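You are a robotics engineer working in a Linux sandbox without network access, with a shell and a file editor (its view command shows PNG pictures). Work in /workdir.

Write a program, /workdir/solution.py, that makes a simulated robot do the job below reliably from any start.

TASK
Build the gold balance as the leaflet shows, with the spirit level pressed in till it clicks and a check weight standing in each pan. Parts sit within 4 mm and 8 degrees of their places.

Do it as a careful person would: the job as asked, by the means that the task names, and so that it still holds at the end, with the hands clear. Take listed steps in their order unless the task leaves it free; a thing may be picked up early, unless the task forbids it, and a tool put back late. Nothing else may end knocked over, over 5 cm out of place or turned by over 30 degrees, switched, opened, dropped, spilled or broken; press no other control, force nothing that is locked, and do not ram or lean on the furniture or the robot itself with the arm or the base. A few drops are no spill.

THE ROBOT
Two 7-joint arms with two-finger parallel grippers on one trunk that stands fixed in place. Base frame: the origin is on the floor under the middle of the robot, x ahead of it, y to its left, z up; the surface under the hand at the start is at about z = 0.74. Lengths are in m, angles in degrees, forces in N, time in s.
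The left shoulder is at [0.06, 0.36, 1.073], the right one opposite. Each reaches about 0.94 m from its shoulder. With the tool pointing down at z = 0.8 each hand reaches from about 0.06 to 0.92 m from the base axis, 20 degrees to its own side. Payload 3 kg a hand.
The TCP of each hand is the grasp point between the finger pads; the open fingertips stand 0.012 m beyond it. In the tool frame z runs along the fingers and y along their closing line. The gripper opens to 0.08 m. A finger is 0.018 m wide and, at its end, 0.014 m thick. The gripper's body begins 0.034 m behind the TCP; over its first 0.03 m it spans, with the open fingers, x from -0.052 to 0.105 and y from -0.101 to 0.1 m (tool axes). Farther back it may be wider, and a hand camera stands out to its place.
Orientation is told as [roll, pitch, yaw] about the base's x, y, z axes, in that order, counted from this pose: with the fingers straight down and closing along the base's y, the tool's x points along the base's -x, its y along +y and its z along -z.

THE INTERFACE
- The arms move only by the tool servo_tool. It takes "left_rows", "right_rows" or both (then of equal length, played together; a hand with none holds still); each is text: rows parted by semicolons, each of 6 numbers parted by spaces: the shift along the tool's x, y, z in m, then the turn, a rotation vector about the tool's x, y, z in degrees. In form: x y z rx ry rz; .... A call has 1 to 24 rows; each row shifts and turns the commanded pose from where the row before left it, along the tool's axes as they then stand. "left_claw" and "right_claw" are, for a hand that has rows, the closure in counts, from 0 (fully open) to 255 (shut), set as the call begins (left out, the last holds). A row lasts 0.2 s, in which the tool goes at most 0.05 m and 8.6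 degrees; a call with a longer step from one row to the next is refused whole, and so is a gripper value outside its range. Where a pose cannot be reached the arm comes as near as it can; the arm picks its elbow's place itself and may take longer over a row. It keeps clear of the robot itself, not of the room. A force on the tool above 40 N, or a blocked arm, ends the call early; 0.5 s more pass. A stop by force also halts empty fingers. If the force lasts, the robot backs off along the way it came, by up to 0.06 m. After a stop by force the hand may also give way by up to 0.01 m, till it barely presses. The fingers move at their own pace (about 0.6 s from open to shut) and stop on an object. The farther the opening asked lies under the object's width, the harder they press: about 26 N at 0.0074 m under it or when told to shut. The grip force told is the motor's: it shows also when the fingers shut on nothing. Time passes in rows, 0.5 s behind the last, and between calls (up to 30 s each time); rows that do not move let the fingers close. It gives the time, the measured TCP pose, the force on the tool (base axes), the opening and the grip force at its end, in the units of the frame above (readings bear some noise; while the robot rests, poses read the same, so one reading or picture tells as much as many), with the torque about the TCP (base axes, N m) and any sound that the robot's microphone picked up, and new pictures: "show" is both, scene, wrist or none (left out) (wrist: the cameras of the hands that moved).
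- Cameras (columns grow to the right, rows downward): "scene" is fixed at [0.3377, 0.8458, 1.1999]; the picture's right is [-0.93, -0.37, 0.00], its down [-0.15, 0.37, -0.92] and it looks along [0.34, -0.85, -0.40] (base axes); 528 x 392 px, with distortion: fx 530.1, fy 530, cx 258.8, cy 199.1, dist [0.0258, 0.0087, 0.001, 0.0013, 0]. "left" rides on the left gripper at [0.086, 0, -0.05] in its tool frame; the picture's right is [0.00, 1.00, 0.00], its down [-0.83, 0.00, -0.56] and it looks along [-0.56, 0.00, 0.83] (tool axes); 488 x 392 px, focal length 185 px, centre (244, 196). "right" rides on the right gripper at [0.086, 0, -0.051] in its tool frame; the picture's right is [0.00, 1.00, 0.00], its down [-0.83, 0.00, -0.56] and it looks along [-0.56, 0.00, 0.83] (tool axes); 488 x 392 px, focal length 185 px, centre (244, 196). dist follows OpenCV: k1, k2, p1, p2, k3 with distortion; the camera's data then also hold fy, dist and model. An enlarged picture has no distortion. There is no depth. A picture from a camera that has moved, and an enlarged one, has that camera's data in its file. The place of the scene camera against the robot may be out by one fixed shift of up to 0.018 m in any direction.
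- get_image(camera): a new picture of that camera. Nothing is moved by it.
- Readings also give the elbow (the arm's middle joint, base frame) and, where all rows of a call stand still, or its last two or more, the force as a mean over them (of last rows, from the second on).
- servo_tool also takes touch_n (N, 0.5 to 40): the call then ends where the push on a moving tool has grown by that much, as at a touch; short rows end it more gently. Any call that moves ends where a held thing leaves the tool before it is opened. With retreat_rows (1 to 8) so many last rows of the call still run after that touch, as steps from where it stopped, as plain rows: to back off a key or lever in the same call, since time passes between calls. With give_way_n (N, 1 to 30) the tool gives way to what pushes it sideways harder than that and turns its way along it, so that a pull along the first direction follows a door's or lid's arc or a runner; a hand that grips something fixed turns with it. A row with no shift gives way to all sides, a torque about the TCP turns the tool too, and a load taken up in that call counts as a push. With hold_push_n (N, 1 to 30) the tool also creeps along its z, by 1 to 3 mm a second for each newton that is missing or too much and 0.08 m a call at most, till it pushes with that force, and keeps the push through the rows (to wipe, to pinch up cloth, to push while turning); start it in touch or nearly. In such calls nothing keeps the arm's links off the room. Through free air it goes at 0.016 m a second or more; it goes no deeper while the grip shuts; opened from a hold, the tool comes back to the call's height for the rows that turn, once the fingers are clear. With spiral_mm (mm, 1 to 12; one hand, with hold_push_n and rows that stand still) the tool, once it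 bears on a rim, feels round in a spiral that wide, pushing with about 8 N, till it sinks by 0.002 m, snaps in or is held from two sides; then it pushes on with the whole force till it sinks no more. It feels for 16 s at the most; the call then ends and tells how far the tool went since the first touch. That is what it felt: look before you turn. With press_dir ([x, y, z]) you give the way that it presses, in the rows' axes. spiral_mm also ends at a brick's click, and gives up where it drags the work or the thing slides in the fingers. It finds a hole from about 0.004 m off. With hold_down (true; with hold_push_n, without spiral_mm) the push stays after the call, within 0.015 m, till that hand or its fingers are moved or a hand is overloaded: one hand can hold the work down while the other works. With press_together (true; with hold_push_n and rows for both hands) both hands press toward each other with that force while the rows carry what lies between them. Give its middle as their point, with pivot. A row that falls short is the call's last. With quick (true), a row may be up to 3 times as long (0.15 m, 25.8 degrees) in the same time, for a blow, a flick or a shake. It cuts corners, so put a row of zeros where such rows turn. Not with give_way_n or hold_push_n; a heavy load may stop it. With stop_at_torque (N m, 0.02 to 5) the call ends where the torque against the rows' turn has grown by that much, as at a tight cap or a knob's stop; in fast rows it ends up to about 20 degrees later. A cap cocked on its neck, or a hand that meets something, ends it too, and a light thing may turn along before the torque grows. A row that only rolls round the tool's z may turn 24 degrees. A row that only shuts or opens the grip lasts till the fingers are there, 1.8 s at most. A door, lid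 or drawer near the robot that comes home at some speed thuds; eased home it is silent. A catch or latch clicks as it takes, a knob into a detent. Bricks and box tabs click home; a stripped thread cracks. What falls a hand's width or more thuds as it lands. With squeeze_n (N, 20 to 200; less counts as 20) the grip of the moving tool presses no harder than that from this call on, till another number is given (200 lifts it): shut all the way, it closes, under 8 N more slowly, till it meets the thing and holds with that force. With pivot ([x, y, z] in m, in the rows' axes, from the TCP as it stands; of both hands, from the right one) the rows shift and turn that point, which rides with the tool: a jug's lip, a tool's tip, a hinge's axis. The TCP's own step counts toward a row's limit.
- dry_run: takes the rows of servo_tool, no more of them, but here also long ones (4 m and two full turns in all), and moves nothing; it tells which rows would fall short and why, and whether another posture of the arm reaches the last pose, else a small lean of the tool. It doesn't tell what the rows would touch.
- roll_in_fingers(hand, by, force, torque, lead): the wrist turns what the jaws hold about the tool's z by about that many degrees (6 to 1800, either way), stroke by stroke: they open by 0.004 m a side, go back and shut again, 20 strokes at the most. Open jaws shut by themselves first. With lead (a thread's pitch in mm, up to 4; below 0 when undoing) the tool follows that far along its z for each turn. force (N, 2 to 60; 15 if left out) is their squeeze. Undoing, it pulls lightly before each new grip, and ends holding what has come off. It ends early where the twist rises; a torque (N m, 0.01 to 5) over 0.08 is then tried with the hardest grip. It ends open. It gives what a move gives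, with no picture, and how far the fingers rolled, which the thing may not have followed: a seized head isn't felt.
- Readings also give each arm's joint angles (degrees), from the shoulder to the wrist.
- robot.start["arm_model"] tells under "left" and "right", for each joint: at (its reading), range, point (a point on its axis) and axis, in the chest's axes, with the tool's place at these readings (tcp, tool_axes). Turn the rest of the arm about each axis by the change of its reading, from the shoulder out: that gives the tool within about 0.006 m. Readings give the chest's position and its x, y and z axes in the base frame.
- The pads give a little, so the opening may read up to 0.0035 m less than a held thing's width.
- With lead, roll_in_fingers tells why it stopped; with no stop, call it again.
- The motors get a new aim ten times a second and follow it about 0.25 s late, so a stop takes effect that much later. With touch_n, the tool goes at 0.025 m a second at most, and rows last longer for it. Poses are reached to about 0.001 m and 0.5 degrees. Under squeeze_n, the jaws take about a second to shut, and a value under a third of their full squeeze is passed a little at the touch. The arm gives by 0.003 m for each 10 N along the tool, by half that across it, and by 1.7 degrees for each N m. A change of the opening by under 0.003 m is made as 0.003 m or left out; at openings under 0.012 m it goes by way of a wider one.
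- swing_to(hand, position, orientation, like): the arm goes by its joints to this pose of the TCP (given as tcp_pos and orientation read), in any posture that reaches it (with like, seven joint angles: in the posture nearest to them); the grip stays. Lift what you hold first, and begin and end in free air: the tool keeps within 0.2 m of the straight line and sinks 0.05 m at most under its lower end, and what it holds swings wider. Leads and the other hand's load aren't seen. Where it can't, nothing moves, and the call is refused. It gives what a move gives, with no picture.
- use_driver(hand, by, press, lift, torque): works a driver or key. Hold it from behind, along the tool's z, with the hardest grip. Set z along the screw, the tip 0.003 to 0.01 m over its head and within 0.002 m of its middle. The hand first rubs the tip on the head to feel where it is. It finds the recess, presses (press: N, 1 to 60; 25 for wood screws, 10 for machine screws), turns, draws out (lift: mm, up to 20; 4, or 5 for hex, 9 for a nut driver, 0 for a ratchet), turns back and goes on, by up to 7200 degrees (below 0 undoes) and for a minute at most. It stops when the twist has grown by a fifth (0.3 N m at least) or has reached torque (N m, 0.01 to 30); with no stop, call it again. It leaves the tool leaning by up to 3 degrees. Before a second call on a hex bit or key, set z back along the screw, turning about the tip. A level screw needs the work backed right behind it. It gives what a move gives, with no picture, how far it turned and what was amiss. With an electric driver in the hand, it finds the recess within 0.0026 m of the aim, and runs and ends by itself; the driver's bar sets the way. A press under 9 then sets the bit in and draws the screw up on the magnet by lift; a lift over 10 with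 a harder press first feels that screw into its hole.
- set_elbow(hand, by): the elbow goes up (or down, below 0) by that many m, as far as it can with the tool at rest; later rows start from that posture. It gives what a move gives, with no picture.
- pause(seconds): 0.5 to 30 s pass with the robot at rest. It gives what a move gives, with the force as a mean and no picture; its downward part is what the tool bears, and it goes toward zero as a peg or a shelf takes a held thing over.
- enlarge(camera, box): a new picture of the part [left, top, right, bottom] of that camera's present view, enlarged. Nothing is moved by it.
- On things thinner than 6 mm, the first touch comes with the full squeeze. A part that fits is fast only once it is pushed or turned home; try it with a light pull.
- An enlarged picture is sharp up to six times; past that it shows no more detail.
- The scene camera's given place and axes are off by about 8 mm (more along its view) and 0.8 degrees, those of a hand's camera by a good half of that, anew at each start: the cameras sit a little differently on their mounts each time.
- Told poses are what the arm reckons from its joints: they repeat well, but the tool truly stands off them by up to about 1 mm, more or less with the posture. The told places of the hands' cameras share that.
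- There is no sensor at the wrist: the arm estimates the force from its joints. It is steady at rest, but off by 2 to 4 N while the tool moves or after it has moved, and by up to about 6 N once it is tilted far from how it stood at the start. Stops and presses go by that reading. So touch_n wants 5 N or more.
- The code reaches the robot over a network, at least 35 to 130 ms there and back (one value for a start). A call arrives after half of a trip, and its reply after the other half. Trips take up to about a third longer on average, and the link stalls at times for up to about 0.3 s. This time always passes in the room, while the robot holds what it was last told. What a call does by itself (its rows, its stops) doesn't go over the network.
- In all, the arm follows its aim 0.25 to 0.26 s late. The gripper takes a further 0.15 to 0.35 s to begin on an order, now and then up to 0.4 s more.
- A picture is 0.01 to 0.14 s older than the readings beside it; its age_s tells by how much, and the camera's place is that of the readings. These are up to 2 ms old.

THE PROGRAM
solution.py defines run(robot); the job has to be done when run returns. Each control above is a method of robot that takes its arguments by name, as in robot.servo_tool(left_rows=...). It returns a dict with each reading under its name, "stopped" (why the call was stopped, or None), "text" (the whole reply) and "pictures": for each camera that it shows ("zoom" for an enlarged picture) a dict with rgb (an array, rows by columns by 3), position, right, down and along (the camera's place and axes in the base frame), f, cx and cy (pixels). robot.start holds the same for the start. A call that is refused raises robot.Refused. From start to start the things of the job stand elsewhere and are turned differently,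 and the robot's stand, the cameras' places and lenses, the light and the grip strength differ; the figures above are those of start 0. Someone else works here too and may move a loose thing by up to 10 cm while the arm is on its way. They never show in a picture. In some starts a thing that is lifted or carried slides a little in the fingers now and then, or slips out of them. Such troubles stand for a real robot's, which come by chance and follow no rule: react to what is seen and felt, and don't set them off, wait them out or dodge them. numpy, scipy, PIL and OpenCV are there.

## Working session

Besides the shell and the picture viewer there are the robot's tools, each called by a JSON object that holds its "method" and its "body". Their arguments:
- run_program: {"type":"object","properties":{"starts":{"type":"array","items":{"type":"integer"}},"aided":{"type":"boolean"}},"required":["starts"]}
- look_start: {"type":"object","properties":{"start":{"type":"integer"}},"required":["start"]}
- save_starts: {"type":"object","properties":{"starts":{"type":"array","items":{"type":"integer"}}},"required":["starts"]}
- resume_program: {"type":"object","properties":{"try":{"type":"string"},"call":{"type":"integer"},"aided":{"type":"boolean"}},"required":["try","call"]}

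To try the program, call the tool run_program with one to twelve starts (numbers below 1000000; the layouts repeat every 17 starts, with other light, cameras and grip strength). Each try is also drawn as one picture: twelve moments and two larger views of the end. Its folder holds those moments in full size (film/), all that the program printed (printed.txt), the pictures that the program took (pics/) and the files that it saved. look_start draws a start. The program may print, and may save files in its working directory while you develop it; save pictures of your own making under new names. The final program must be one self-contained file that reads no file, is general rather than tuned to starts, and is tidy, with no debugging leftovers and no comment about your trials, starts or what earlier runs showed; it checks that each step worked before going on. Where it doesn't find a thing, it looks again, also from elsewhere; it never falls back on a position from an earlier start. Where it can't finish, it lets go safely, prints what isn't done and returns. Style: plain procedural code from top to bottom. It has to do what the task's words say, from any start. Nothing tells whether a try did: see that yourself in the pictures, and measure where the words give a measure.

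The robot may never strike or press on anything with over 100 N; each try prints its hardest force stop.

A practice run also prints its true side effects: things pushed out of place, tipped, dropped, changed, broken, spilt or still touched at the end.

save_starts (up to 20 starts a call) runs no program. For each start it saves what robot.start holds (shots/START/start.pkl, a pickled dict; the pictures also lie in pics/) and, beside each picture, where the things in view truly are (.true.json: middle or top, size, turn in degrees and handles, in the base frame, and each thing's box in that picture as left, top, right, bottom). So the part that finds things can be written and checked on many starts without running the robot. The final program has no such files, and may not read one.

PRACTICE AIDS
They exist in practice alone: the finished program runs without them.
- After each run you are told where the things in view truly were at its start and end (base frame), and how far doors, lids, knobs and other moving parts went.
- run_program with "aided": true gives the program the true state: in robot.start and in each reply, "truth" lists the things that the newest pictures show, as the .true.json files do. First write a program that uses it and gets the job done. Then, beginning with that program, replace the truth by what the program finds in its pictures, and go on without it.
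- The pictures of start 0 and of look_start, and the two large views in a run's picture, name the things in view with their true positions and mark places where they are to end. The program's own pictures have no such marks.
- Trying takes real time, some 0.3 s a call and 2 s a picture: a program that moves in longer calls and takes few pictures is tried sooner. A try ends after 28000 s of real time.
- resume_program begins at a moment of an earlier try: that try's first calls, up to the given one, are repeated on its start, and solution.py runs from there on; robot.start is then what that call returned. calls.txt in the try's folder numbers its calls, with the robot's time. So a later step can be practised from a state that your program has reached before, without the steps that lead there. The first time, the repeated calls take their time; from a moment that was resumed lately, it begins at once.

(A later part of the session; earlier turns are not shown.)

```bash
cd /workdir; ls; wc -l src/* solution.py; ls runs | tail -20
```

```text
dev
pics
runs
shots
solution.py
src
start0
    33 src/00_head.py
   105 src/10_geometry.py
   170 src/20_shapes.py
   107 src/25_kit.py
    68 src/30_fit.py
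   318 src/35_search.py
    64 src/40_calib.py
   233 src/50_move.py
   247 src/60_plan.py
   319 src/70_work.py
  1713 solution.py
  3377 total
005_start3
005_start5
006_start0
007_start0
008_start1
008_start10
008_start12
008_start13
008_start14
008_start15
008_start16
008_start2
008_start3
008_start5
008_start6
008_start7
009_start13
009_start3
010_start13
010_start3
```

```bash
cd /workdir; cat src/00_head* src/10_geometry* src/20_shapes* src/25_kit*
```

```text
"""Builds the gold balance: finds the parts with the hand cameras and sets them in, step by step."""
import collections
import functools
import itertools

import cv2
import numpy as np
from numpy.linalg import inv, norm
from scipy import ndimage
from scipy.optimize import least_squares, linear_sum_assignment
from scipy.spatial.transform import Rotation

MM = 0.001
UP = np.array([0.0, 0.0, 1.0])
HANDS = ('left', 'right')
SIDE = dict(left=1, right=-1)
SHOULDER = {hand: np.array([0.06, 0.36 * SIDE[hand], 1.073]) for hand in HANDS}
TABLE_ABOUT = 0.74
WORK_AREA = (0.36, 0.97, -0.55, 0.55)  # where parts are searched for: x from, to, y from, to
MAP_CORNER, MAP_SIZE = np.array([0.1, -0.8]), (1200, 1600)  # height maps, in cells of 1 mm
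BLURS = (2.5, 1.2)  # pixels, for a coarse and a fine search

READINGS = {}  # the robot's newest readings
AIM = {}  # the pose that each hand was last sent to
LENS = {}  # each hand camera's told mount on the tool, focal length and centre
MOUNT_FIX = {hand: np.eye(4) for hand in HANDS}  # each camera's true pose against the told one
ARM_FIX = {hand: np.zeros(3) for hand in HANDS}  # the shift that makes both arms agree on where the base is
FIXTURES = {}  # the poses of the base, the board and the leaflet
LOOSE = []  # the parts that are not yet set in, each a dict with its kind and pose
SEATED = {}  # the parts that are, by the name of their seat
MISSED = []  # tool poses at which a grip failed


# ---------------------------------------------------------------- poses and pictures

def pose(position=(0, 0, 0), rotation=None):
    matrix = np.eye(4)
    matrix[:3, 3] = position
    if rotation is not None:
        matrix[:3, :3] = rotation
    return matrix


def turn(axis, degrees):
    """A pose that only turns, about 'x', 'y', 'z' or a direction."""
    axis = np.eye(3)['xyz'.index(axis)] if isinstance(axis, str) else unit(axis)
    return pose(rotation=cv2.Rodrigues(axis * np.radians(degrees))[0])


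def nudge(six):
    """A pose from a shift and a rotation vector."""
    return pose(six[:3], cv2.Rodrigues(np.array(six[3:6], float))[0])


def shifted(matrix, by):
    return pose(by) @ matrix


def apply(matrix, points):
    return points @ matrix[:3, :3].T + matrix[:3, 3]


def apply_each(matrices, points):
    return points @ matrices[:, :3, :3].transpose(0, 2, 1) + matrices[:, None, :3, 3]


def unit(vectors):
    vectors = np.asarray(vectors, float)
    return vectors / (norm(vectors, axis=-1, keepdims=True) + 1e-12)


def ramp(values, none, full):
    return np.clip((values - none) / (full - none), 0, 1)


def degrees_between(a, b):
    return np.degrees(np.arccos(np.clip(unit(a) @ unit(b), -1, 1)))


def rotation_vector(matrix):
    return Rotation.from_matrix(matrix[:3, :3]).as_rotvec()


def six_of(matrix):
    """A pose as a shift and a rotation vector."""
    return np.r_[matrix[:3, 3], rotation_vector(matrix)]


def turned_onto(matrix, column, direction):
    """The pose turned the shortest way, about its own origin, till that axis has the direction."""
    axis = np.cross(matrix[:3, column], direction)
    if norm(axis) < 1e-9:
        axis = matrix[:3, (column + 1) % 3]
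    spin = turn(axis, degrees_between(matrix[:3, column], direction))
    return pose(matrix[:3, 3], spin[:3, :3] @ matrix[:3, :3])


def camera_of(view):
    return shifted(view['told'] @ MOUNT_FIX[view['hand']], ARM_FIX[view['hand']])


def project(view, points, camera=None):
    """Pixels of points; those behind the camera land far outside the picture."""
    camera = camera_of(view) if camera is None else camera
    local = (points - camera[:3, 3]) @ camera[:3, :3]
    return local[..., :2] / np.maximum(local[..., 2:], 1e-4) * view['f'] + view['centre']


def on_level(view, pixels, height, camera=None):
    """Where the rays through pixels meet a level plane."""
    camera = camera_of(view) if camera is None else camera
    rays = np.c_[(pixels - view['centre']) / view['f'], np.ones(len(pixels))] @ camera[:3, :3].T
    return camera[:3, 3] + rays * ((height - camera[2, 3]) / rays[:, 2:])


def in_picture(view, pixels, margin=2):
    height, width = view['rgb'].shape[:2]
    u, v = pixels[..., 0], pixels[..., 1]
    return (u >= margin) & (u <= width - 1 - margin) & (v >= margin) & (v <= height - 1 - margin)


def sample(image, pixels):
    """The image's values at a 2-D array of pixels."""
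    return cv2.remap(image, pixels.astype(np.float32), None, cv2.INTER_LINEAR, borderMode=cv2.BORDER_REPLICATE)


def make_view(hand, picture):
    axes = np.c_[picture['right'], picture['down'], picture['along']]
    return dict(hand=hand, rgb=picture['rgb'], f=picture['f'],
                centre=np.array([picture['cx'], picture['cy']]) - 0.5,
                told=pose(picture['position'], Rotation.from_matrix(axes).as_matrix()))


def shrunk(view, times):
    rgb = cv2.resize(view['rgb'], None, fx=1 / times, fy=1 / times, interpolation=cv2.INTER_AREA)
    return dict(view, rgb=rgb, f=view['f'] / times, centre=(view['centre'] + 0.5) / times - 0.5)


# ---------------------------------------------------------------- shapes, as convex solids and edges

def box(x0, x1, y0, y1, z0, z1):
    return dict(low=np.array([x0, y0, z0]) * MM, high=np.array([x1, y1, z1]) * MM, frame=np.eye(4))


def tipped(solid, frame):
    return dict(solid, frame=frame)


def lathe(*profile, at=(0, 0)):
    """A round solid from its (radius, height) corners, foot first."""
    return dict(profile=np.array(profile) * MM, at=np.array([*at, 0]) * MM)


def ring(radius, height, at=(0, 0), sunk=0):
    """A circle that shows on a top face, or that far down in a mouth."""
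    angles = np.linspace(0, 2 * np.pi, 25)
    x, y = at[0] + radius * np.cos(angles), at[1] + radius * np.sin(angles)
    return dict(line=np.c_[x, y, 0 * x + height - sunk] * MM, sunk=sunk * MM)


def oblong(x0, x1, y0, y1, height, sunk=0):
    line = [[x, y, height - sunk] for x, y in [(x0, y0), (x1, y0), (x1, y1), (x0, y1), (x0, y0)]]
    return dict(line=np.array(line) * MM, sunk=sunk * MM)


def spread(start, end, spacing):
    count = max(1, int(round(norm(end - start) / spacing)))
    return start + np.outer((np.arange(count) + 0.5) / count, end - start)


def box_parts(solid, spacing):
    """A box's planes, corners, and edge points with their tangents and the normals of both faces."""
    low, high, frame = solid['low'], solid['high'], solid['frame']
    axes = frame[:3, :3].T
    planes = np.r_[np.c_[axes, high + axes @ frame[:3, 3]], np.c_[-axes, -low - axes @ frame[:3, 3]]]
    edges = []
    for along, side_a, side_b in itertools.product(range(3), (-1, 1), (-1, 1)):
        a, b = (along + 1) % 3, (along + 2) % 3
        start = low.copy()
        start[a], start[b] = (high if side_a > 0 else low)[a], (high if side_b > 0 else low)[b]
        for point in spread(start, start + np.eye(3)[along] * (high - low), spacing):
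            edges.append([apply(frame, point), axes[along], side_a * axes[a], side_b * axes[b]])
    return np.tile(planes, (3, 1)), apply(frame, np.array(list(itertools.product(*zip(low, high))))), edges


def lathe_parts(solid, spacing):
    """A round solid's cones (planes and corners), the points of its rims, and points along its wall."""
    profile, at = solid['profile'], solid['at']
    angles = np.arange(16) * np.pi / 8
    outward = np.c_[np.cos(angles), np.sin(angles), 0 * angles]
    cones, rims, walls = [], [], []
    for (r0, z0), (r1, z1) in zip(profile, profile[1:]):
        if z1 > z0:
            slope = (r1 - r0) / (z1 - z0)
            sides = np.c_[outward - slope * UP, outward @ at + 0.98 * r0 - slope * z0] / np.hypot(1, slope)
            corners = np.r_[outward * r0 + z0 * UP, outward * r1 + z1 * UP] + at
            cones.append((np.r_[sides, [[0, 0, 1, z1], [0, 0, -1, -z0]]], corners))
            walls += [[*at[:2], z, r, slope] for r, z in spread(np.array([r0, z0]), np.array([r1, z1]), spacing)]
    steps = unit(np.diff(np.r_[[[0, profile[0, 1]]], profile, [[0, profile[-1, 1]]]], axis=0))
    for (r, z), before, after in zip(profile, steps, steps[1:]):
        if before[0] * after[1] - before[1] * after[0] > 0.05:
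            out_r, out_z = unit([before[1] + after[1], -before[0] - after[0]])
            for angle in np.linspace(0, 2 * np.pi, max(8, int(2 * np.pi * r / spacing)), endpoint=False):
                radial = np.array([np.cos(angle), np.sin(angle), 0])
                rims.append([at + r * radial + z * UP, np.cross(UP, radial), out_r * radial + out_z * UP])
    return cones, rims, walls


def grid(low, high, spacing):
    """Points that fill a box, with its corners."""
    counts = np.ceil((np.array(high) - low) / spacing - 1e-6).astype(int) + 1
    return np.array(list(itertools.product(*map(np.linspace, low, high, counts))))


def skin_of(solid, spacing):
    """Points all over a solid's surface."""
    if 'profile' not in solid:
        points = grid(solid['low'], solid['high'], spacing)
        return apply(solid['frame'], points[((points == solid['low']) | (points == solid['high'])).any(1)])
    profile, points = np.r_[[[0, solid['profile'][0, 1]]], solid['profile']], []
    for start, end in zip(profile, profile[1:]):
        for r, z in np.linspace(end, start, int(norm(end - start) / spacing) + 1, endpoint=False):
            angles = np.linspace(0, 2 * np.pi, max(8, int(2 * np.pi * r / spacing)), endpoint=False)
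            points.append(np.c_[r * np.cos(angles), r * np.sin(angles), 0 * angles + z] + solid['at'])
    return np.vstack(points)


def gap_to(planes, points):
    """About how far points are outside the nearest solid; below zero inside."""
    return (np.tensordot(points, planes[..., :3], (-1, -1)) - planes[..., 3]).max(-1).min(-1)


def ray_spans(planes, origins, directions):
    """For each ray and solid, where the ray enters and leaves; it misses where it would leave first."""
    room = planes[..., 3] - np.tensordot(origins, planes[..., :3], (-1, -1))
    rate = np.tensordot(directions, planes[..., :3], (-1, -1)) + 1e-12
    cuts = room / rate
    return np.where(rate < 0, cuts, -np.inf).max(-1), np.where(rate > 0, cuts, np.inf).min(-1)


def make_shape(solids, marks=(), spacing=1.5, skin=8):
    spacing *= MM
    pieces, edges, creases, walls = [], [], [], []
    for solid in solids:
        if 'profile' in solid:
            cones, rims, wall = lathe_parts(solid, spacing)
            pieces, edges, walls = pieces + cones, edges + rims, walls + wall
        else:
            planes, corners, crease = box_parts(solid, spacing)
            pieces, creases = pieces + [(planes, corners)], creases + crease
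    planes = np.array([piece[0] for piece in pieces])
    for point, tangent, a, b in creases:
        if gap_to(planes, point + 0.1 * MM * np.array([a - b, b - a])).min() > 0:
            edges.append([point, tangent, unit(a + b)])
    edges = [[point, tangent, point + 0.2 * MM * out] for point, tangent, out in edges]
    plain = len(edges)
    for mark in marks:
        for start, end in zip(mark['line'], mark['line'][1:]):
            lift = (mark['sunk'] + 0.2 * MM) * UP
            edges += [[point, unit(end - start), point + lift] for point in spread(start, end, spacing)]
    corners = [piece[1] for piece in pieces]
    low, high = np.vstack(corners).min(0), np.vstack(corners).max(0)
    cloud = np.random.default_rng(0).uniform(low, high, (4000, 3))
    return dict(planes=planes, corners=corners, edges=np.array(edges), plain=plain,
                walls=np.array(walls).reshape(-1, 5), inside=cloud[gap_to(planes, cloud) < -0.5 * MM][:12],
                skin=np.vstack([skin_of(solid, skin * MM) for solid in solids]),
                middle=(low + high) / 2, size=high - low, round=all('profile' in solid for solid in solids),
                fine_skin=np.vstack([skin_of(solid, 2 * spacing) for solid in solids]).astype(np.float32))


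def outline(shape, eye):
    """The shape's edges as seen from a point: points, tangents, and whether each bounds it or is a mark."""
    edges = [shape['edges']]
    axis, radius, slope = shape['walls'][:, :3], shape['walls'][:, 3], shape['walls'][:, 4]
    to_eye = eye - axis
    cosine = (radius + slope * to_eye[:, 2]) / (np.hypot(to_eye[:, 0], to_eye[:, 1]) + 1e-9)
    for side in (-1, 1):
        angle = np.arctan2(to_eye[:, 1], to_eye[:, 0]) + side * np.arccos(np.clip(cosine, -1, 1))
        radial = np.c_[np.cos(angle), np.sin(angle), 0 * angle]
        points = axis + radius[:, None] * radial
        wall = np.stack([points, unit(slope[:, None] * radial + UP), points + 0.2 * MM * radial], 1)
        edges.append(wall[abs(cosine) < 0.97])
    points, tangents, probes = np.concatenate(edges).transpose(1, 0, 2)
    sight = unit(eye - probes)
    enters, leaves = ray_spans(shape['planes'], probes, sight)
    hits = enters < leaves
    marked = (np.arange(len(points)) >= shape['plain']) & (np.arange(len(points)) < len(shape['edges']))
    shown = ~(hits & (leaves > 0)).any(1) & (abs((tangents * sight).sum(1)) < 0.96)
    shown &= ~marked | (sight[:, 2] > np.where(probes[:, 2] - points[:, 2] > 0.3 * MM, 0.7, 0.25))
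    return points[shown], tangents[shown], (marked | ~hits.any(1))[shown]


def hidden_by(things, points, eye):
    """Which points lie behind any of the things, a list of (kind, pose)."""
    hidden = np.zeros(len(points), bool)
    centre = points.mean(0)
    reach = norm(points - centre, axis=1).max()
    for kind, where in things:
        shape = SHAPES[kind]
        middle = apply(where, shape['middle'])
        share = np.clip((middle - eye) @ (centre - eye) / norm(centre - eye) ** 2, 0, 1)
        if norm(eye + share * (centre - eye) - middle) < norm(shape['size']) / 2 + reach:
            local = apply(inv(where), points)
            enters, leaves = ray_spans(shape['planes'], local, unit(apply(inv(where), eye) - local))
            hidden |= ((enters < leaves - 0.1 * MM) & (leaves > 1.5 * MM)).any(1)
    return hidden


# ---------------------------------------------------------------- the kit, in mm
# A part's frame lies in the middle of its foot. The frames of the base and of the job board lie in the middle of the
# marble's top, with x to the back.

BOARD_TOP = -24
TABLE_TOP = -33

SHAPES = dict(
    base=make_shape([box(-49.9, 49.9, -130, 130, BOARD_TOP, -0.6)],
                    [ring(9.35, 0, (0, 92), 1.5), ring(9.35, 0, (0, -92), 1.5), ring(8.3, 0, (-33, 0), 1.5),
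                     oblong(-12.3, 12.3, -9.35, 9.35, 0, 1.5)], spacing=2.5),
    board=make_shape([box(-200, 90, -370, 370, TABLE_TOP, BOARD_TOP),
                      box(-58, -51, -78, 78, BOARD_TOP, -18), box(51, 58, -78, 78, BOARD_TOP, -18),
                      box(-30, 30, 131, 138, BOARD_TOP, -18), box(-30, 30, -138, -131, BOARD_TOP, -18),
                      box(-131, -99, 56, 64, BOARD_TOP, -16), box(-131, -99, -64, -56, BOARD_TOP, -16),
                      box(0, 30, 240, 340, BOARD_TOP, -11), box(-6, 36, 172, 208, BOARD_TOP, -11),
                      box(12, 38, -260, -170, BOARD_TOP, 13),
                      box(-85, -65, 174, 206, BOARD_TOP, -8), box(-87, -63, 248, 272, BOARD_TOP, -13)],
                     [ring(4.1, 13, (25, -191), 0.8), ring(4.1, 13, (25, -239), 0.8)], spacing=4),
    leaflet=make_shape([box(0, 300, -210, 210, -2, 0)],
                       [oblong(19, 73, -196, -57, 0), ring(15, 0, (46, -78)), ring(15, 0, (46, -175)),
                        oblong(8, 96, -51, 101, 0)], spacing=6),
    level=make_shape([lathe((7, 0), (8, 1), (8, 13.6), (7, 14.6))], [ring(3, 14.6)], 1),
    collar=make_shape([lathe((7, 0), (7.5, 0.5), (7.5, 9.5), (7, 10))], [ring(2.8, 10, sunk=1)], 1),
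    post=make_shape([lathe((8, 0), (9, 1), (9, 40), (8.9, 40), (9, 41), (9, 66.4), (8.4, 67))], [ring(4, 67, sunk=4)]),
    carrier=make_shape([lathe((1.3, 0), (3.5, 6), (3.5, 34), (8.5, 34), (9, 34.5), (9, 43.2), (8.2, 44), (4.5, 44),
                              (4.5, 49), (3.5, 50))], spacing=1),
    weight=make_shape([lathe((8.4, 0), (9, 0.6), (9, 22), (5.5, 24.5), (5.5, 26), (8, 28), (8, 29.5), (6.5, 31))],
                      spacing=1),
    pan=make_shape([lathe((10, 0), (10, 7), (24, 9), (29, 14), (29, 23))], [ring(27.8, 23)], 2),
    pointer=make_shape([lathe((1.5, 0), (2.3, 1), (2.3, 8), (6, 8), (6, 16.5), (4.5, 18), (1.9, 18), (0.6, 50))],
                       spacing=1),
    plate=make_shape([box(-1.4, 1.4, -7, 7, 0, 44), box(-1.4, 1.4, -23, 23, 44, 72)]),
    pillar=make_shape([box(-12, 12, -9, 9, 0, 66), box(-12, -6.3, -9, 9, 66, 76), box(6.3, 12, -9, 9, 66, 76),
                       box(-12, -6.3, -9, -2.75, 76, 84.2), box(-12, -6.3, 2.75, 9, 76, 84.2),
                       box(6.3, 12, -9, -2.75, 76, 84.2), box(6.3, 12, 2.75, 9, 76, 84.2),
                       box(12, 23.8, -10.3, 10.3, 56, 76)], [oblong(15.9, 19.9, -7.3, 7.3, 76, 2)]),
    beam=make_shape([box(-5.5, 5.5, -82, 82, 0, 14), box(-9.7, 9.7, 82, 102, 0, 14), box(-9.7, 9.7, -102, -82, 0, 14),
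                     box(-12.6, -5.5, -2.3, 2.3, 7.6, 12), box(5.5, 12.6, -2.3, 2.3, 7.6, 12),
                     lathe((2.5, 14), (2.5, 21), (1.5, 22), at=(0, 46)),
                     lathe((2.5, 14), (2.5, 21), (1.5, 22), at=(0, -46))],
                    [ring(5.6, 14, (0, 92)), ring(5.6, 14, (0, -92)), ring(3.7, 14)], 2),
    hand=make_shape([box(-20, 20, -103, 103, -105, -34), box(-53, -20, -18, 18, -82, -44), box(20, 95, -13, 13, -80, -60),
                     tipped(box(-13, 13, -13, 13, -26, 0), pose((86 * MM, 0, -50 * MM)) @ turn('y', -34)),
                     lathe((55, -260), (55, -105))], spacing=20, skin=12),
    finger=make_shape([box(-9, 9, 0, 14, -8, 12), box(-10.5, 10.5, 10, 26, -34, -24),
                       tipped(box(-10, 10, 0, 7, -27, 0), pose((0, 7 * MM, -6 * MM)) @ turn('x', 33))], skin=4.7),
)
MATERIAL = dict(leaflet='grey', level='brass', collar='brass', post='brass', carrier='steel', weight='steel',
                pan='brass', pointer='red', plate='brass', pillar='brass', beam='black')
LOOK_ALIKES = [('pan',), ('beam',), ('pointer',), ('pillar', 'post'), ('plate',), ('level', 'collar'),
               ('weight', 'carrier')]

# Spots that tell a part's ends and its look-alikes apart: their colour, their places, and the way they face.
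SIGNS = dict(level=[('lime', [(5, 0, 14.6), (-5, 0, 14.6), (0, 5, 14.6), (0, -5, 14.6)], UP)],
             collar=[('dark', [(0, 0, 9)], UP), ('dark', [(0, 0, 1)], -UP)],
             post=[('dark', [(0, 0, 63)], UP)],
             plate=[('grey', [(-1.4, 15, 52), (-1.4, -15, 52), (-1.4, 15, 66), (-1.4, -15, 66)], (-1, 0, 0))])

# The ways in which a part can rest on a level surface.
DOWN = turn('y', 180)
UPRIGHT, LYING = np.eye(4), turn('y', 90)
RESTS = dict(leaflet=[turn('y', -62)], level=[UPRIGHT, LYING], collar=[UPRIGHT, LYING], post=[UPRIGHT, LYING],
             weight=[UPRIGHT, LYING], carrier=[UPRIGHT, turn('y', 80), turn('y', 100)],
             pan=[UPRIGHT, turn('y', 25), DOWN], pointer=[turn('y', 70), turn('y', 97)], plate=[LYING], beam=[UPRIGHT],
             pillar=[UPRIGHT, turn('x', 90), turn('x', -90), turn('y', -90)])

# Where a part stands in the board's wooden holders, and how deep.
HOLDERS = dict(pillar=([(15, 190, -21)], 10), post=([(14.7, 263, -21), (14.7, 317, -21)], 10),
               carrier=([(25, -191, -21), (25, -239, -21)], 34),
               plate=([(-75, 190, -22)], 14), pointer=([(-75, 260, -21)], 8))

# The ways to hold a part, best first: the axis along which the fingers close, the part's width there, and two
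# corners of the area between the fingers.
GRIPS = dict(level=[('y', 16, (0, 0, 1), (0, 0, 13.6)), ('z', 14.6, (-5, -5, 7.3), (5, 5, 7.3))],
             collar=[('y', 15, (0, 0, 0.5), (0, 0, 9.5)), ('z', 10, (-5, -5, 5), (5, 5, 5))],
             post=[('y', 18, (0, 0, 25), (0, 0, 66)), ('y', 18, (0, 0, 2), (0, 0, 30))],
             carrier=[('y', 18, (0, 0, 34.5), (0, 0, 43.2)), ('y', 7, (0, 0, 10), (0, 0, 30)),
                      ('z', 10, (-8, -3, 39), (-5, 3, 39))],
             weight=[('y', 18, (0, 0, 1), (0, 0, 22)), ('z', 31, (-4, -4, 15.5), (4, 4, 15.5))],
             pan=[('y', 58, (0, 0, 14), (0, 0, 23))],
             pointer=[('y', 12, (0, 0, 8), (0, 0, 16.5))],
             plate=[('x', 2.8, (0, -8, 48), (0, 8, 72)), ('y', 46, (0, 0, 44), (0, 0, 72))],
             pillar=[('y', 18, (-8, 0, 35), (8, 0, 74)), ('x', 24, (0, -8, 25), (0, 8, 50)),
                     ('x', 35.8, (5.9, -8, 57), (5.9, 8, 75))],
             beam=[('x', 11, (0, 18, 0), (0, 72, 14)), ('x', 11, (0, -72, 0), (0, -18, 14))])

# The leaflet's steps in their order: the part, what it sits on, its place there, and how deep it goes in.
SEATS = {
    'spirit level': ('level', 'base', (-33, 0, -4.5), 4.5),
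    'pillar': ('pillar', 'base', (0, 0, -14), 14),
    'left post': ('post', 'base', (0, 92, -14), 14),
    'right post': ('post', 'base', (0, -92, -14), 14),
    'index plate': ('plate', 'pillar', (17.9, 0, 61.5), 14.5),
    'beam': ('beam', 'pillar', (0, 0, 68.4), 18),
    'left collar': ('collar', 'beam', (0, 46, 14), 8),
    'right collar': ('collar', 'beam', (0, -46, 14), 8),
    'pointer': ('pointer', 'beam', (0, 0, 6), 8),
    'left carrier': ('carrier', 'beam', (0, 92, -20), 34),
    'right carrier': ('carrier', 'beam', (0, -92, -20), 34),
    'left pan': ('pan', 'left carrier', (0, 0, 44), 6),
    'right pan': ('pan', 'right carrier', (0, 0, 44), 6),
    'left weight': ('weight', 'left pan', (0, 0, 10.3), 13),
    'right weight': ('weight', 'right pan', (0, 0, 10.3), 13),
}
```

{"method": "run_program", "body": {"starts": [0,1,2,3,5,6,7,10,12,14,15,16], "aided": true}}

```text
start 0: the simulator could not run this start; take another

start 1: the program ran to its end; ended at 1644 s after 568 calls; force stops 0; side effects: none; picture: runs/011_start1/film.png
truly, at the start (base frame, m): balance pillar middle [0.871, 0.085, 0.792], turned -113.0 degrees; gold balance beam middle [0.57, 0.075, 0.759], turned -129.0 degrees; index plate middle [0.702, 0.202, 0.787], turned -90.0 degrees; red pointer middle [0.703, 0.272, 0.777], turned -90.0 degrees; guide post middle [0.674, 0.372, 0.783], turned 49.0 degrees; trim collar middle [0.852, 0.23, 0.754], turned 47.0 degrees; pan carrier middle [0.82, -0.277, 0.756], turned 11.0 degrees; brass pan middle [0.717, -0.263, 0.761], turned -17.0 degrees; check weight middle [0.685, 0.014, 0.764], turned -125.0 degrees; guide post middle [0.609, 0.418, 0.749], turned -178.0 degrees; trim collar middle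 [0.745, 0.34, 0.754], turned 178.0 degrees; pan carrier middle [0.873, -0.151, 0.753], turned -89.0 degrees; brass pan middle [0.683, -0.37, 0.756], turned 79.0 degrees; check weight middle [0.733, -0.186, 0.764], turned -99.0 degrees; spirit level middle [0.866, 0.402, 0.748], turned -3.0 degrees; balance job board middle [0.723, 0.012, 0.763], turned -90.0 degrees
truly, at the end (base frame, m): balance pillar middle [0.623, -0.063, 0.792], turned -90.0 degrees; gold balance beam middle [0.57, 0.075, 0.759], turned -129.0 degrees; index plate middle [0.701, 0.202, 0.787], turned -90.0 degrees; red pointer middle [0.703, 0.272, 0.777], turned -90.0 degrees; guide post middle [0.674, 0.372, 0.783], turned 49.0 degrees; trim collar middle [0.852, 0.23, 0.754], turned 47.0 degrees; pan carrier middle [0.82, -0.277, 0.756], turned 11.0 degrees; brass pan middle [0.717, -0.263, 0.761], turned -17.0 degrees; check weight middle [0.602, -0.018, 0.764], turned -140.0 degrees; guide post middle [0.609, 0.418, 0.749], turned -178.0 degrees; trim collar middle [0.745, 0.34, 0.754], turned 178.0 degrees; pan carrier middle [0.873, -0.151, 0.753], turned -89.0 degrees; brass pan middle [0.683, -0.37, 0.756], turned 78.0 degrees; check weight middle [0.733, -0.186, 0.764], turned -99.0 degrees
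Not set in: spirit level, pillar, left post, right post, index plate, beam, left collar, right collar, pointer, left carrier, right carrier, left pan, right pan, left weight, right weight.

start 2: the simulator could not run this start; take another

start 3: the program ran to its end; ended at 2162 s after 1616 calls; force stops 0; side effects: none; picture: runs/011_start3/film.png
truly, at the start (base frame, m): balance pillar middle [0.796, -0.082, 0.783], turned -9.0 degrees; gold balance beam middle [0.505, -0.319, 0.76], turned 1.0 degrees; index plate middle [0.602, 0.152, 0.787], turned -90.0 degrees; red pointer middle [0.603, 0.222, 0.777], turned -90.0 degrees; guide post middle [0.745, 0.376, 0.749], turned 177.0 degrees; trim collar middle [0.725, 0.268, 0.754], turned 43.0 degrees; pan carrier middle [0.774, -0.244, 0.765], turned 47.0 degrees; brass pan middle [0.627, -0.422, 0.755], turned 1.0 degrees; check weight middle [0.51, -0.089, 0.764], turned -131.0 degrees; guide post middle [0.486, 0.067, 0.783], turned 118.0 degrees; trim collar middle [0.499, -0.026, 0.754], turned 93.0 degrees; pan carrier middle [0.776, -0.2, 0.765], turned 9.0 degrees; brass pan middle [0.703, -0.38, 0.761], turned 12.0 degrees; check weight middle [0.469, -0.102, 0.755], turned -86.0 degrees; spirit level middle [0.532, 0.202, 0.756], turned 135.0 degrees; balance job board middle [0.623, -0.038, 0.763], turned -90.0 degrees
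truly, at the end (base frame, m): balance pillar middle [0.684, -0.038, 0.801], turned -90.0 degrees; gold balance beam middle [0.678, -0.038, 0.838], turned 90.0 degrees; index plate middle [0.699, -0.038, 0.856], turned -90.0 degrees; red pointer middle [0.679, -0.038, 0.858], turned -128.0 degrees; guide post middle [0.678, -0.13, 0.793], turned 138.0 degrees; trim collar middle [0.678, -0.083, 0.846], turned 146.0 degrees; pan carrier middle [0.679, -0.129, 0.832], turned 76.0 degrees; brass pan middle [0.679, -0.129, 0.863], turned 93.0 degrees; check weight middle [0.679, 0.055, 0.877], turned -150.0 degrees; guide post middle [0.678, 0.055, 0.793], turned 102.0 degrees; trim collar middle [0.678, 0.008, 0.846], turned 155.0 degrees; pan carrier middle [0.678, 0.055, 0.832], turned 86.0 degrees; brass pan middle [0.679, 0.055, 0.863], turned 40.0 degrees; check weight middle [0.681, -0.129, 0.877], turned -102.0 degrees; spirit level middle [0.645, -0.038, 0.775], turned 107.0 degrees
The balance is built.

start 5: the simulator could not run this start; take another

start 6: the program ran to its end; ended at 1813 s after 760 calls; force stops 0; side effects: none; picture: runs/011_start6/film.png
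truly, at the start (base frame, m): balance pillar middle [0.676, 0.174, 0.792], turned 26.0 degrees; gold balance beam middle [0.547, 0.253, 0.76], turned 81.0 degrees; index plate middle [0.605, 0.202, 0.787], turned -90.0 degrees; red pointer middle [0.603, 0.272, 0.777], turned -90.0 degrees; guide post middle [0.672, 0.391, 0.774], turned -119.0 degrees; trim collar middle [0.501, 0.116, 0.754], turned 107.0 degrees; pan carrier middle [0.767, 0.085, 0.753], turned -90.0 degrees; brass pan middle [0.608, -0.178, 0.761], turned -90.0 degrees; check weight middle [0.576, 0.037, 0.764], turned -116.0 degrees; guide post middle [0.718, 0.354, 0.783], turned -108.0 degrees; trim collar middle [0.598, 0.321, 0.754], turned 81.0 degrees; pan carrier middle [0.779, -0.156, 0.747], turned -54.0 degrees; brass pan middle [0.567, -0.098, 0.761], turned -167.0 degrees; check weight middle [0.456, -0.171, 0.749], turned 91.0 degrees; spirit level middle [0.785, 0.329, 0.748], turned 91.0 degrees; balance base middle [0.678, 0.012, 0.761], turned -90.0 degrees
truly, at the end (base frame, m): balance pillar middle [0.683, 0.012, 0.801], turned -90.0 degrees; gold balance beam middle [0.677, 0.012, 0.838], turned -90.0 degrees; index plate middle [0.697, 0.012, 0.856], turned -90.0 degrees; red pointer middle [0.677, 0.012, 0.858], turned -91.0 degrees; guide post middle [0.677, -0.08, 0.793], turned -171.0 degrees; trim collar middle [0.677, 0.058, 0.846], turned 90.0 degrees; pan carrier middle [0.677, 0.103, 0.832], turned -103.0 degrees; brass pan middle [0.678, -0.079, 0.863], turned -79.0 degrees; check weight middle [0.677, 0.104, 0.877], turned -129.0 degrees; guide post middle [0.677, 0.104, 0.793], turned -164.0 degrees; trim collar middle [0.677, -0.033, 0.846], turned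 43.0 degrees; pan carrier middle [0.678, -0.079, 0.832], turned -147.0 degrees; brass pan middle [0.677, 0.103, 0.862], turned -155.0 degrees; check weight middle [0.679, -0.078, 0.877], turned -138.0 degrees; spirit level middle [0.644, 0.012, 0.775], turned 102.0 degrees
The balance is built.

start 7: the program ran to its end; ended at 2083 s after 807 calls; force stops 0; side effects: none; picture: runs/011_start7/film.png
truly, at the start (base frame, m): balance pillar middle [0.699, 0.202, 0.794], turned -90.0 degrees; gold balance beam middle [0.554, 0.061, 0.768], turned 84.0 degrees; index plate middle [0.603, 0.202, 0.787], turned -90.0 degrees; red pointer middle [0.603, 0.272, 0.777], turned -90.0 degrees; guide post middle [0.646, 0.35, 0.783], turned 103.0 degrees; trim collar middle [0.505, 0.169, 0.754], turned -45.0 degrees; pan carrier middle [0.779, 0.088, 0.747], turned -128.0 degrees; brass pan middle [0.646, -0.22, 0.761], turned -5.0 degrees; check weight middle [0.614, -0.337, 0.764], turned 163.0 degrees; guide post middle [0.746, 0.266, 0.783], turned 12.0 degrees; trim collar middle [0.735, 0.391, 0.747], turned 1.0 degrees; pan carrier middle [0.762, -0.057, 0.755], turned -130.0 degrees; brass pan middle [0.509, -0.315, 0.761], turned 129.0 degrees; check weight middle [0.505, -0.131, 0.764], turned 114.0 degrees; spirit level middle [0.605, 0.091, 0.756], turned -171.0 degrees; balance base middle [0.678, 0.012, 0.761], turned -90.0 degrees
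truly, at the end (base frame, m): balance pillar middle [0.684, 0.012, 0.801], turned -90.0 degrees; gold balance beam middle [0.678, 0.012, 0.838], turned -89.0 degrees; index plate middle [0.696, 0.011, 0.856], turned -90.0 degrees; red pointer middle [0.603, 0.272, 0.777], turned -90.0 degrees; guide post middle [0.678, -0.08, 0.793], turned 54.0 degrees; trim collar middle [0.677, 0.058, 0.846], turned -32.0 degrees; pan carrier middle [0.516, 0.116, 0.756], turned 15.0 degrees; brass pan middle [0.646, -0.22, 0.761], turned -5.0 degrees; check weight middle [0.614, -0.337, 0.764], turned 163.0 degrees; guide post middle [0.678, 0.104, 0.793], turned -66.0 degrees; trim collar middle [0.503, -0.048, 0.756], turned -135.0 degrees; pan carrier middle [0.762, -0.057, 0.755], turned -129.0 degrees; brass pan middle [0.509, -0.315, 0.761], turned 129.0 degrees; check weight middle [0.505, -0.131, 0.764], turned 114.0 degrees; spirit level middle [0.645, 0.012, 0.775], turned -174.0 degrees
Not set in: right collar, pointer, left carrier, right carrier, left pan, right pan, left weight, right weight.

start 10: the simulator could not run this start; take another

start 12: the simulator could not run this start; take another

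start 14: the program ran to its end; ended at 15452 s after 8116 calls; force stops 0; side effects: none; picture: runs/011_start14/film.png
truly, at the start (base frame, m): balance pillar middle [0.829, -0.015, 0.783], turned 115.0 degrees; gold balance beam middle [0.553, -0.056, 0.76], turned -15.0 degrees; index plate middle [0.652, 0.102, 0.787], turned -90.0 degrees; red pointer middle [0.653, 0.172, 0.777], turned -90.0 degrees; guide post middle [0.858, 0.191, 0.749], turned -88.0 degrees; trim collar middle [0.565, -0.182, 0.754], turned -150.0 degrees; pan carrier middle [0.819, -0.231, 0.753], turned -114.0 degrees; brass pan middle [0.534, -0.243, 0.761], turned -88.0 degrees; check weight middle [0.716, -0.27, 0.764], turned -140.0 degrees; guide post middle [0.64, 0.046, 0.783], turned 70.0 degrees; trim collar middle [0.628, 0.248, 0.754], turned -162.0 degrees; pan carrier middle [0.815, -0.181, 0.754], turned 75.0 degrees; brass pan middle [0.651, -0.299, 0.761], turned 99.0 degrees; check weight middle [0.558, -0.134, 0.764], turned -128.0 degrees; spirit level middle [0.73, 0.138, 0.756], turned 147.0 degrees; balance job board middle [0.673, -0.088, 0.763], turned -90.0 degrees
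truly, at the end (base frame, m): balance pillar middle [0.733, -0.088, 0.801], turned -90.0 degrees; gold balance beam middle [0.728, -0.088, 0.838], turned 90.0 degrees; index plate middle [0.746, -0.089, 0.856], turned -90.0 degrees; red pointer middle [0.728, -0.089, 0.858], turned -126.0 degrees; guide post middle [0.728, -0.181, 0.793], turned 9.0 degrees; trim collar middle [0.728, -0.042, 0.846], turned 138.0 degrees; pan carrier middle [0.819, -0.231, 0.753], turned -113.0 degrees; brass pan middle [0.534, -0.243, 0.761], turned -88.0 degrees; check weight middle [0.716, -0.27, 0.764], turned -140.0 degrees; guide post middle [0.727, 0.004, 0.793], turned 70.0 degrees; trim collar middle [0.728, -0.134, 0.846], turned 138.0 degrees; pan carrier middle [0.815, -0.181, 0.754], turned 75.0 degrees; brass pan middle [0.651, -0.299, 0.761], turned 99.0 degrees; check weight middle [0.558, -0.134, 0.764], turned -128.0 degrees; spirit level middle [0.694, -0.089, 0.775], turned -163.0 degrees
Not set in: left carrier, right carrier, left pan, right pan, left weight, right weight.

start 15: the program ran to its end; ended at 1221 s after 500 calls; force stops 0; side effects: pressed on window handle2 with the arm or base; picture: runs/011_start15/film.png
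truly, at the start (base frame, m): balance pillar middle [0.765, 0.149, 0.792], turned -6.0 degrees; gold balance beam middle [0.484, 0.135, 0.76], turned -100.0 degrees; index plate middle [0.602, 0.202, 0.787], turned -90.0 degrees; red pointer middle [0.603, 0.272, 0.777], turned -90.0 degrees; guide post middle [0.582, 0.035, 0.783], turned -27.0 degrees; trim collar middle [0.501, 0.322, 0.754], turned 68.0 degrees; pan carrier middle [0.765, -0.272, 0.754], turned 49.0 degrees; brass pan middle [0.56, -0.125, 0.761], turned -97.0 degrees; check weight middle [0.557, 0.094, 0.764], turned -177.0 degrees; guide post middle [0.571, -0.017, 0.783], turned -76.0 degrees; trim collar middle [0.632, 0.269, 0.754], turned 143.0 degrees; pan carrier middle [0.74, -0.214, 0.756], turned -150.0 degrees; brass pan middle [0.607, -0.369, 0.756], turned 173.0 degrees; check weight middle [0.564, -0.279, 0.764], turned 44.0 degrees; spirit level middle [0.63, 0.17, 0.756], turned -165.0 degrees; balance base middle [0.678, 0.012, 0.761], turned -90.0 degrees
truly, at the end (base frame, m): balance pillar middle [0.684, 0.012, 0.801], turned -90.0 degrees; gold balance beam middle [0.678, 0.012, 0.838], turned -90.0 degrees; index plate middle [0.698, 0.012, 0.856], turned -90.0 degrees; red pointer middle [0.678, 0.012, 0.858], turned -79.0 degrees; guide post middle [0.678, 0.104, 0.793], turned -26.0 degrees; trim collar middle [0.678, -0.033, 0.846], turned 28.0 degrees; pan carrier middle [0.679, -0.079, 0.832], turned -171.0 degrees; brass pan middle [0.679, 0.104, 0.862], turned -73.0 degrees; check weight middle [0.678, 0.104, 0.877], turned -170.0 degrees; guide post middle [0.678, -0.08, 0.793], turned -81.0 degrees; trim collar middle [0.678, 0.059, 0.846], turned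 138.0 degrees; pan carrier middle [0.678, 0.104, 0.832], turned 78.0 degrees; brass pan middle [0.679, -0.079, 0.863], turned -97.0 degrees; check weight middle [0.679, -0.078, 0.878], turned 52.0 degrees; spirit level middle [0.645, 0.012, 0.775], turned -148.0 degrees
The balance is built.

start 16: the program ran to its end; ended at 1084 s after 495 calls; force stops 0; side effects: none; picture: runs/011_start16/film.png
truly, at the start (base frame, m): balance pillar middle [0.799, 0.252, 0.794], turned -90.0 degrees; gold balance beam middle [0.659, 0.021, 0.768], turned 91.0 degrees; index plate middle [0.703, 0.252, 0.787], turned -90.0 degrees; red pointer middle [0.703, 0.322, 0.777], turned -90.0 degrees; guide post middle [0.754, 0.3, 0.783], turned -130.0 degrees; trim collar middle [0.772, 0.423, 0.754], turned 158.0 degrees; pan carrier middle [0.773, -0.179, 0.756], turned -174.0 degrees; brass pan middle [0.599, 0.105, 0.761], turned -2.0 degrees; check weight middle [0.702, 0.0, 0.764], turned 161.0 degrees; guide post middle [0.694, 0.413, 0.783], turned -133.0 degrees; trim collar middle [0.606, 0.417, 0.754], turned 137.0 degrees; pan carrier middle [0.884, -0.156, 0.747], turned -21.0 degrees; brass pan middle [0.677, -0.269, 0.761], turned 120.0 degrees; check weight middle [0.579, 0.042, 0.764], turned 150.0 degrees; spirit level middle [0.754, 0.356, 0.756], turned -26.0 degrees; balance job board middle [0.723, 0.062, 0.763], turned -90.0 degrees
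truly, at the end (base frame, m): balance pillar middle [0.784, 0.062, 0.801], turned -90.0 degrees; gold balance beam middle [0.778, 0.062, 0.838], turned -90.0 degrees; index plate middle [0.798, 0.062, 0.856], turned -90.0 degrees; red pointer middle [0.778, 0.063, 0.858], turned -79.0 degrees; guide post middle [0.778, 0.154, 0.793], turned -170.0 degrees; trim collar middle [0.778, 0.109, 0.846], turned -176.0 degrees; pan carrier middle [0.779, 0.155, 0.831], turned 79.0 degrees; brass pan middle [0.599, 0.105, 0.761], turned -2.0 degrees; check weight middle [0.633, 0.137, 0.764], turned -136.0 degrees; guide post middle [0.778, -0.03, 0.793], turned -177.0 degrees; trim collar middle [0.778, 0.017, 0.846], turned -160.0 degrees; pan carrier middle [0.886, -0.153, 0.747], turned -23.0 degrees; brass pan middle [0.677, -0.269, 0.761], turned 120.0 degrees; check weight middle [0.579, 0.042, 0.764], turned 150.0 degrees; spirit level middle [0.745, 0.062, 0.775], turned 10.0 degrees
Not set in: right carrier, left pan, right pan, left weight, right weight.
```

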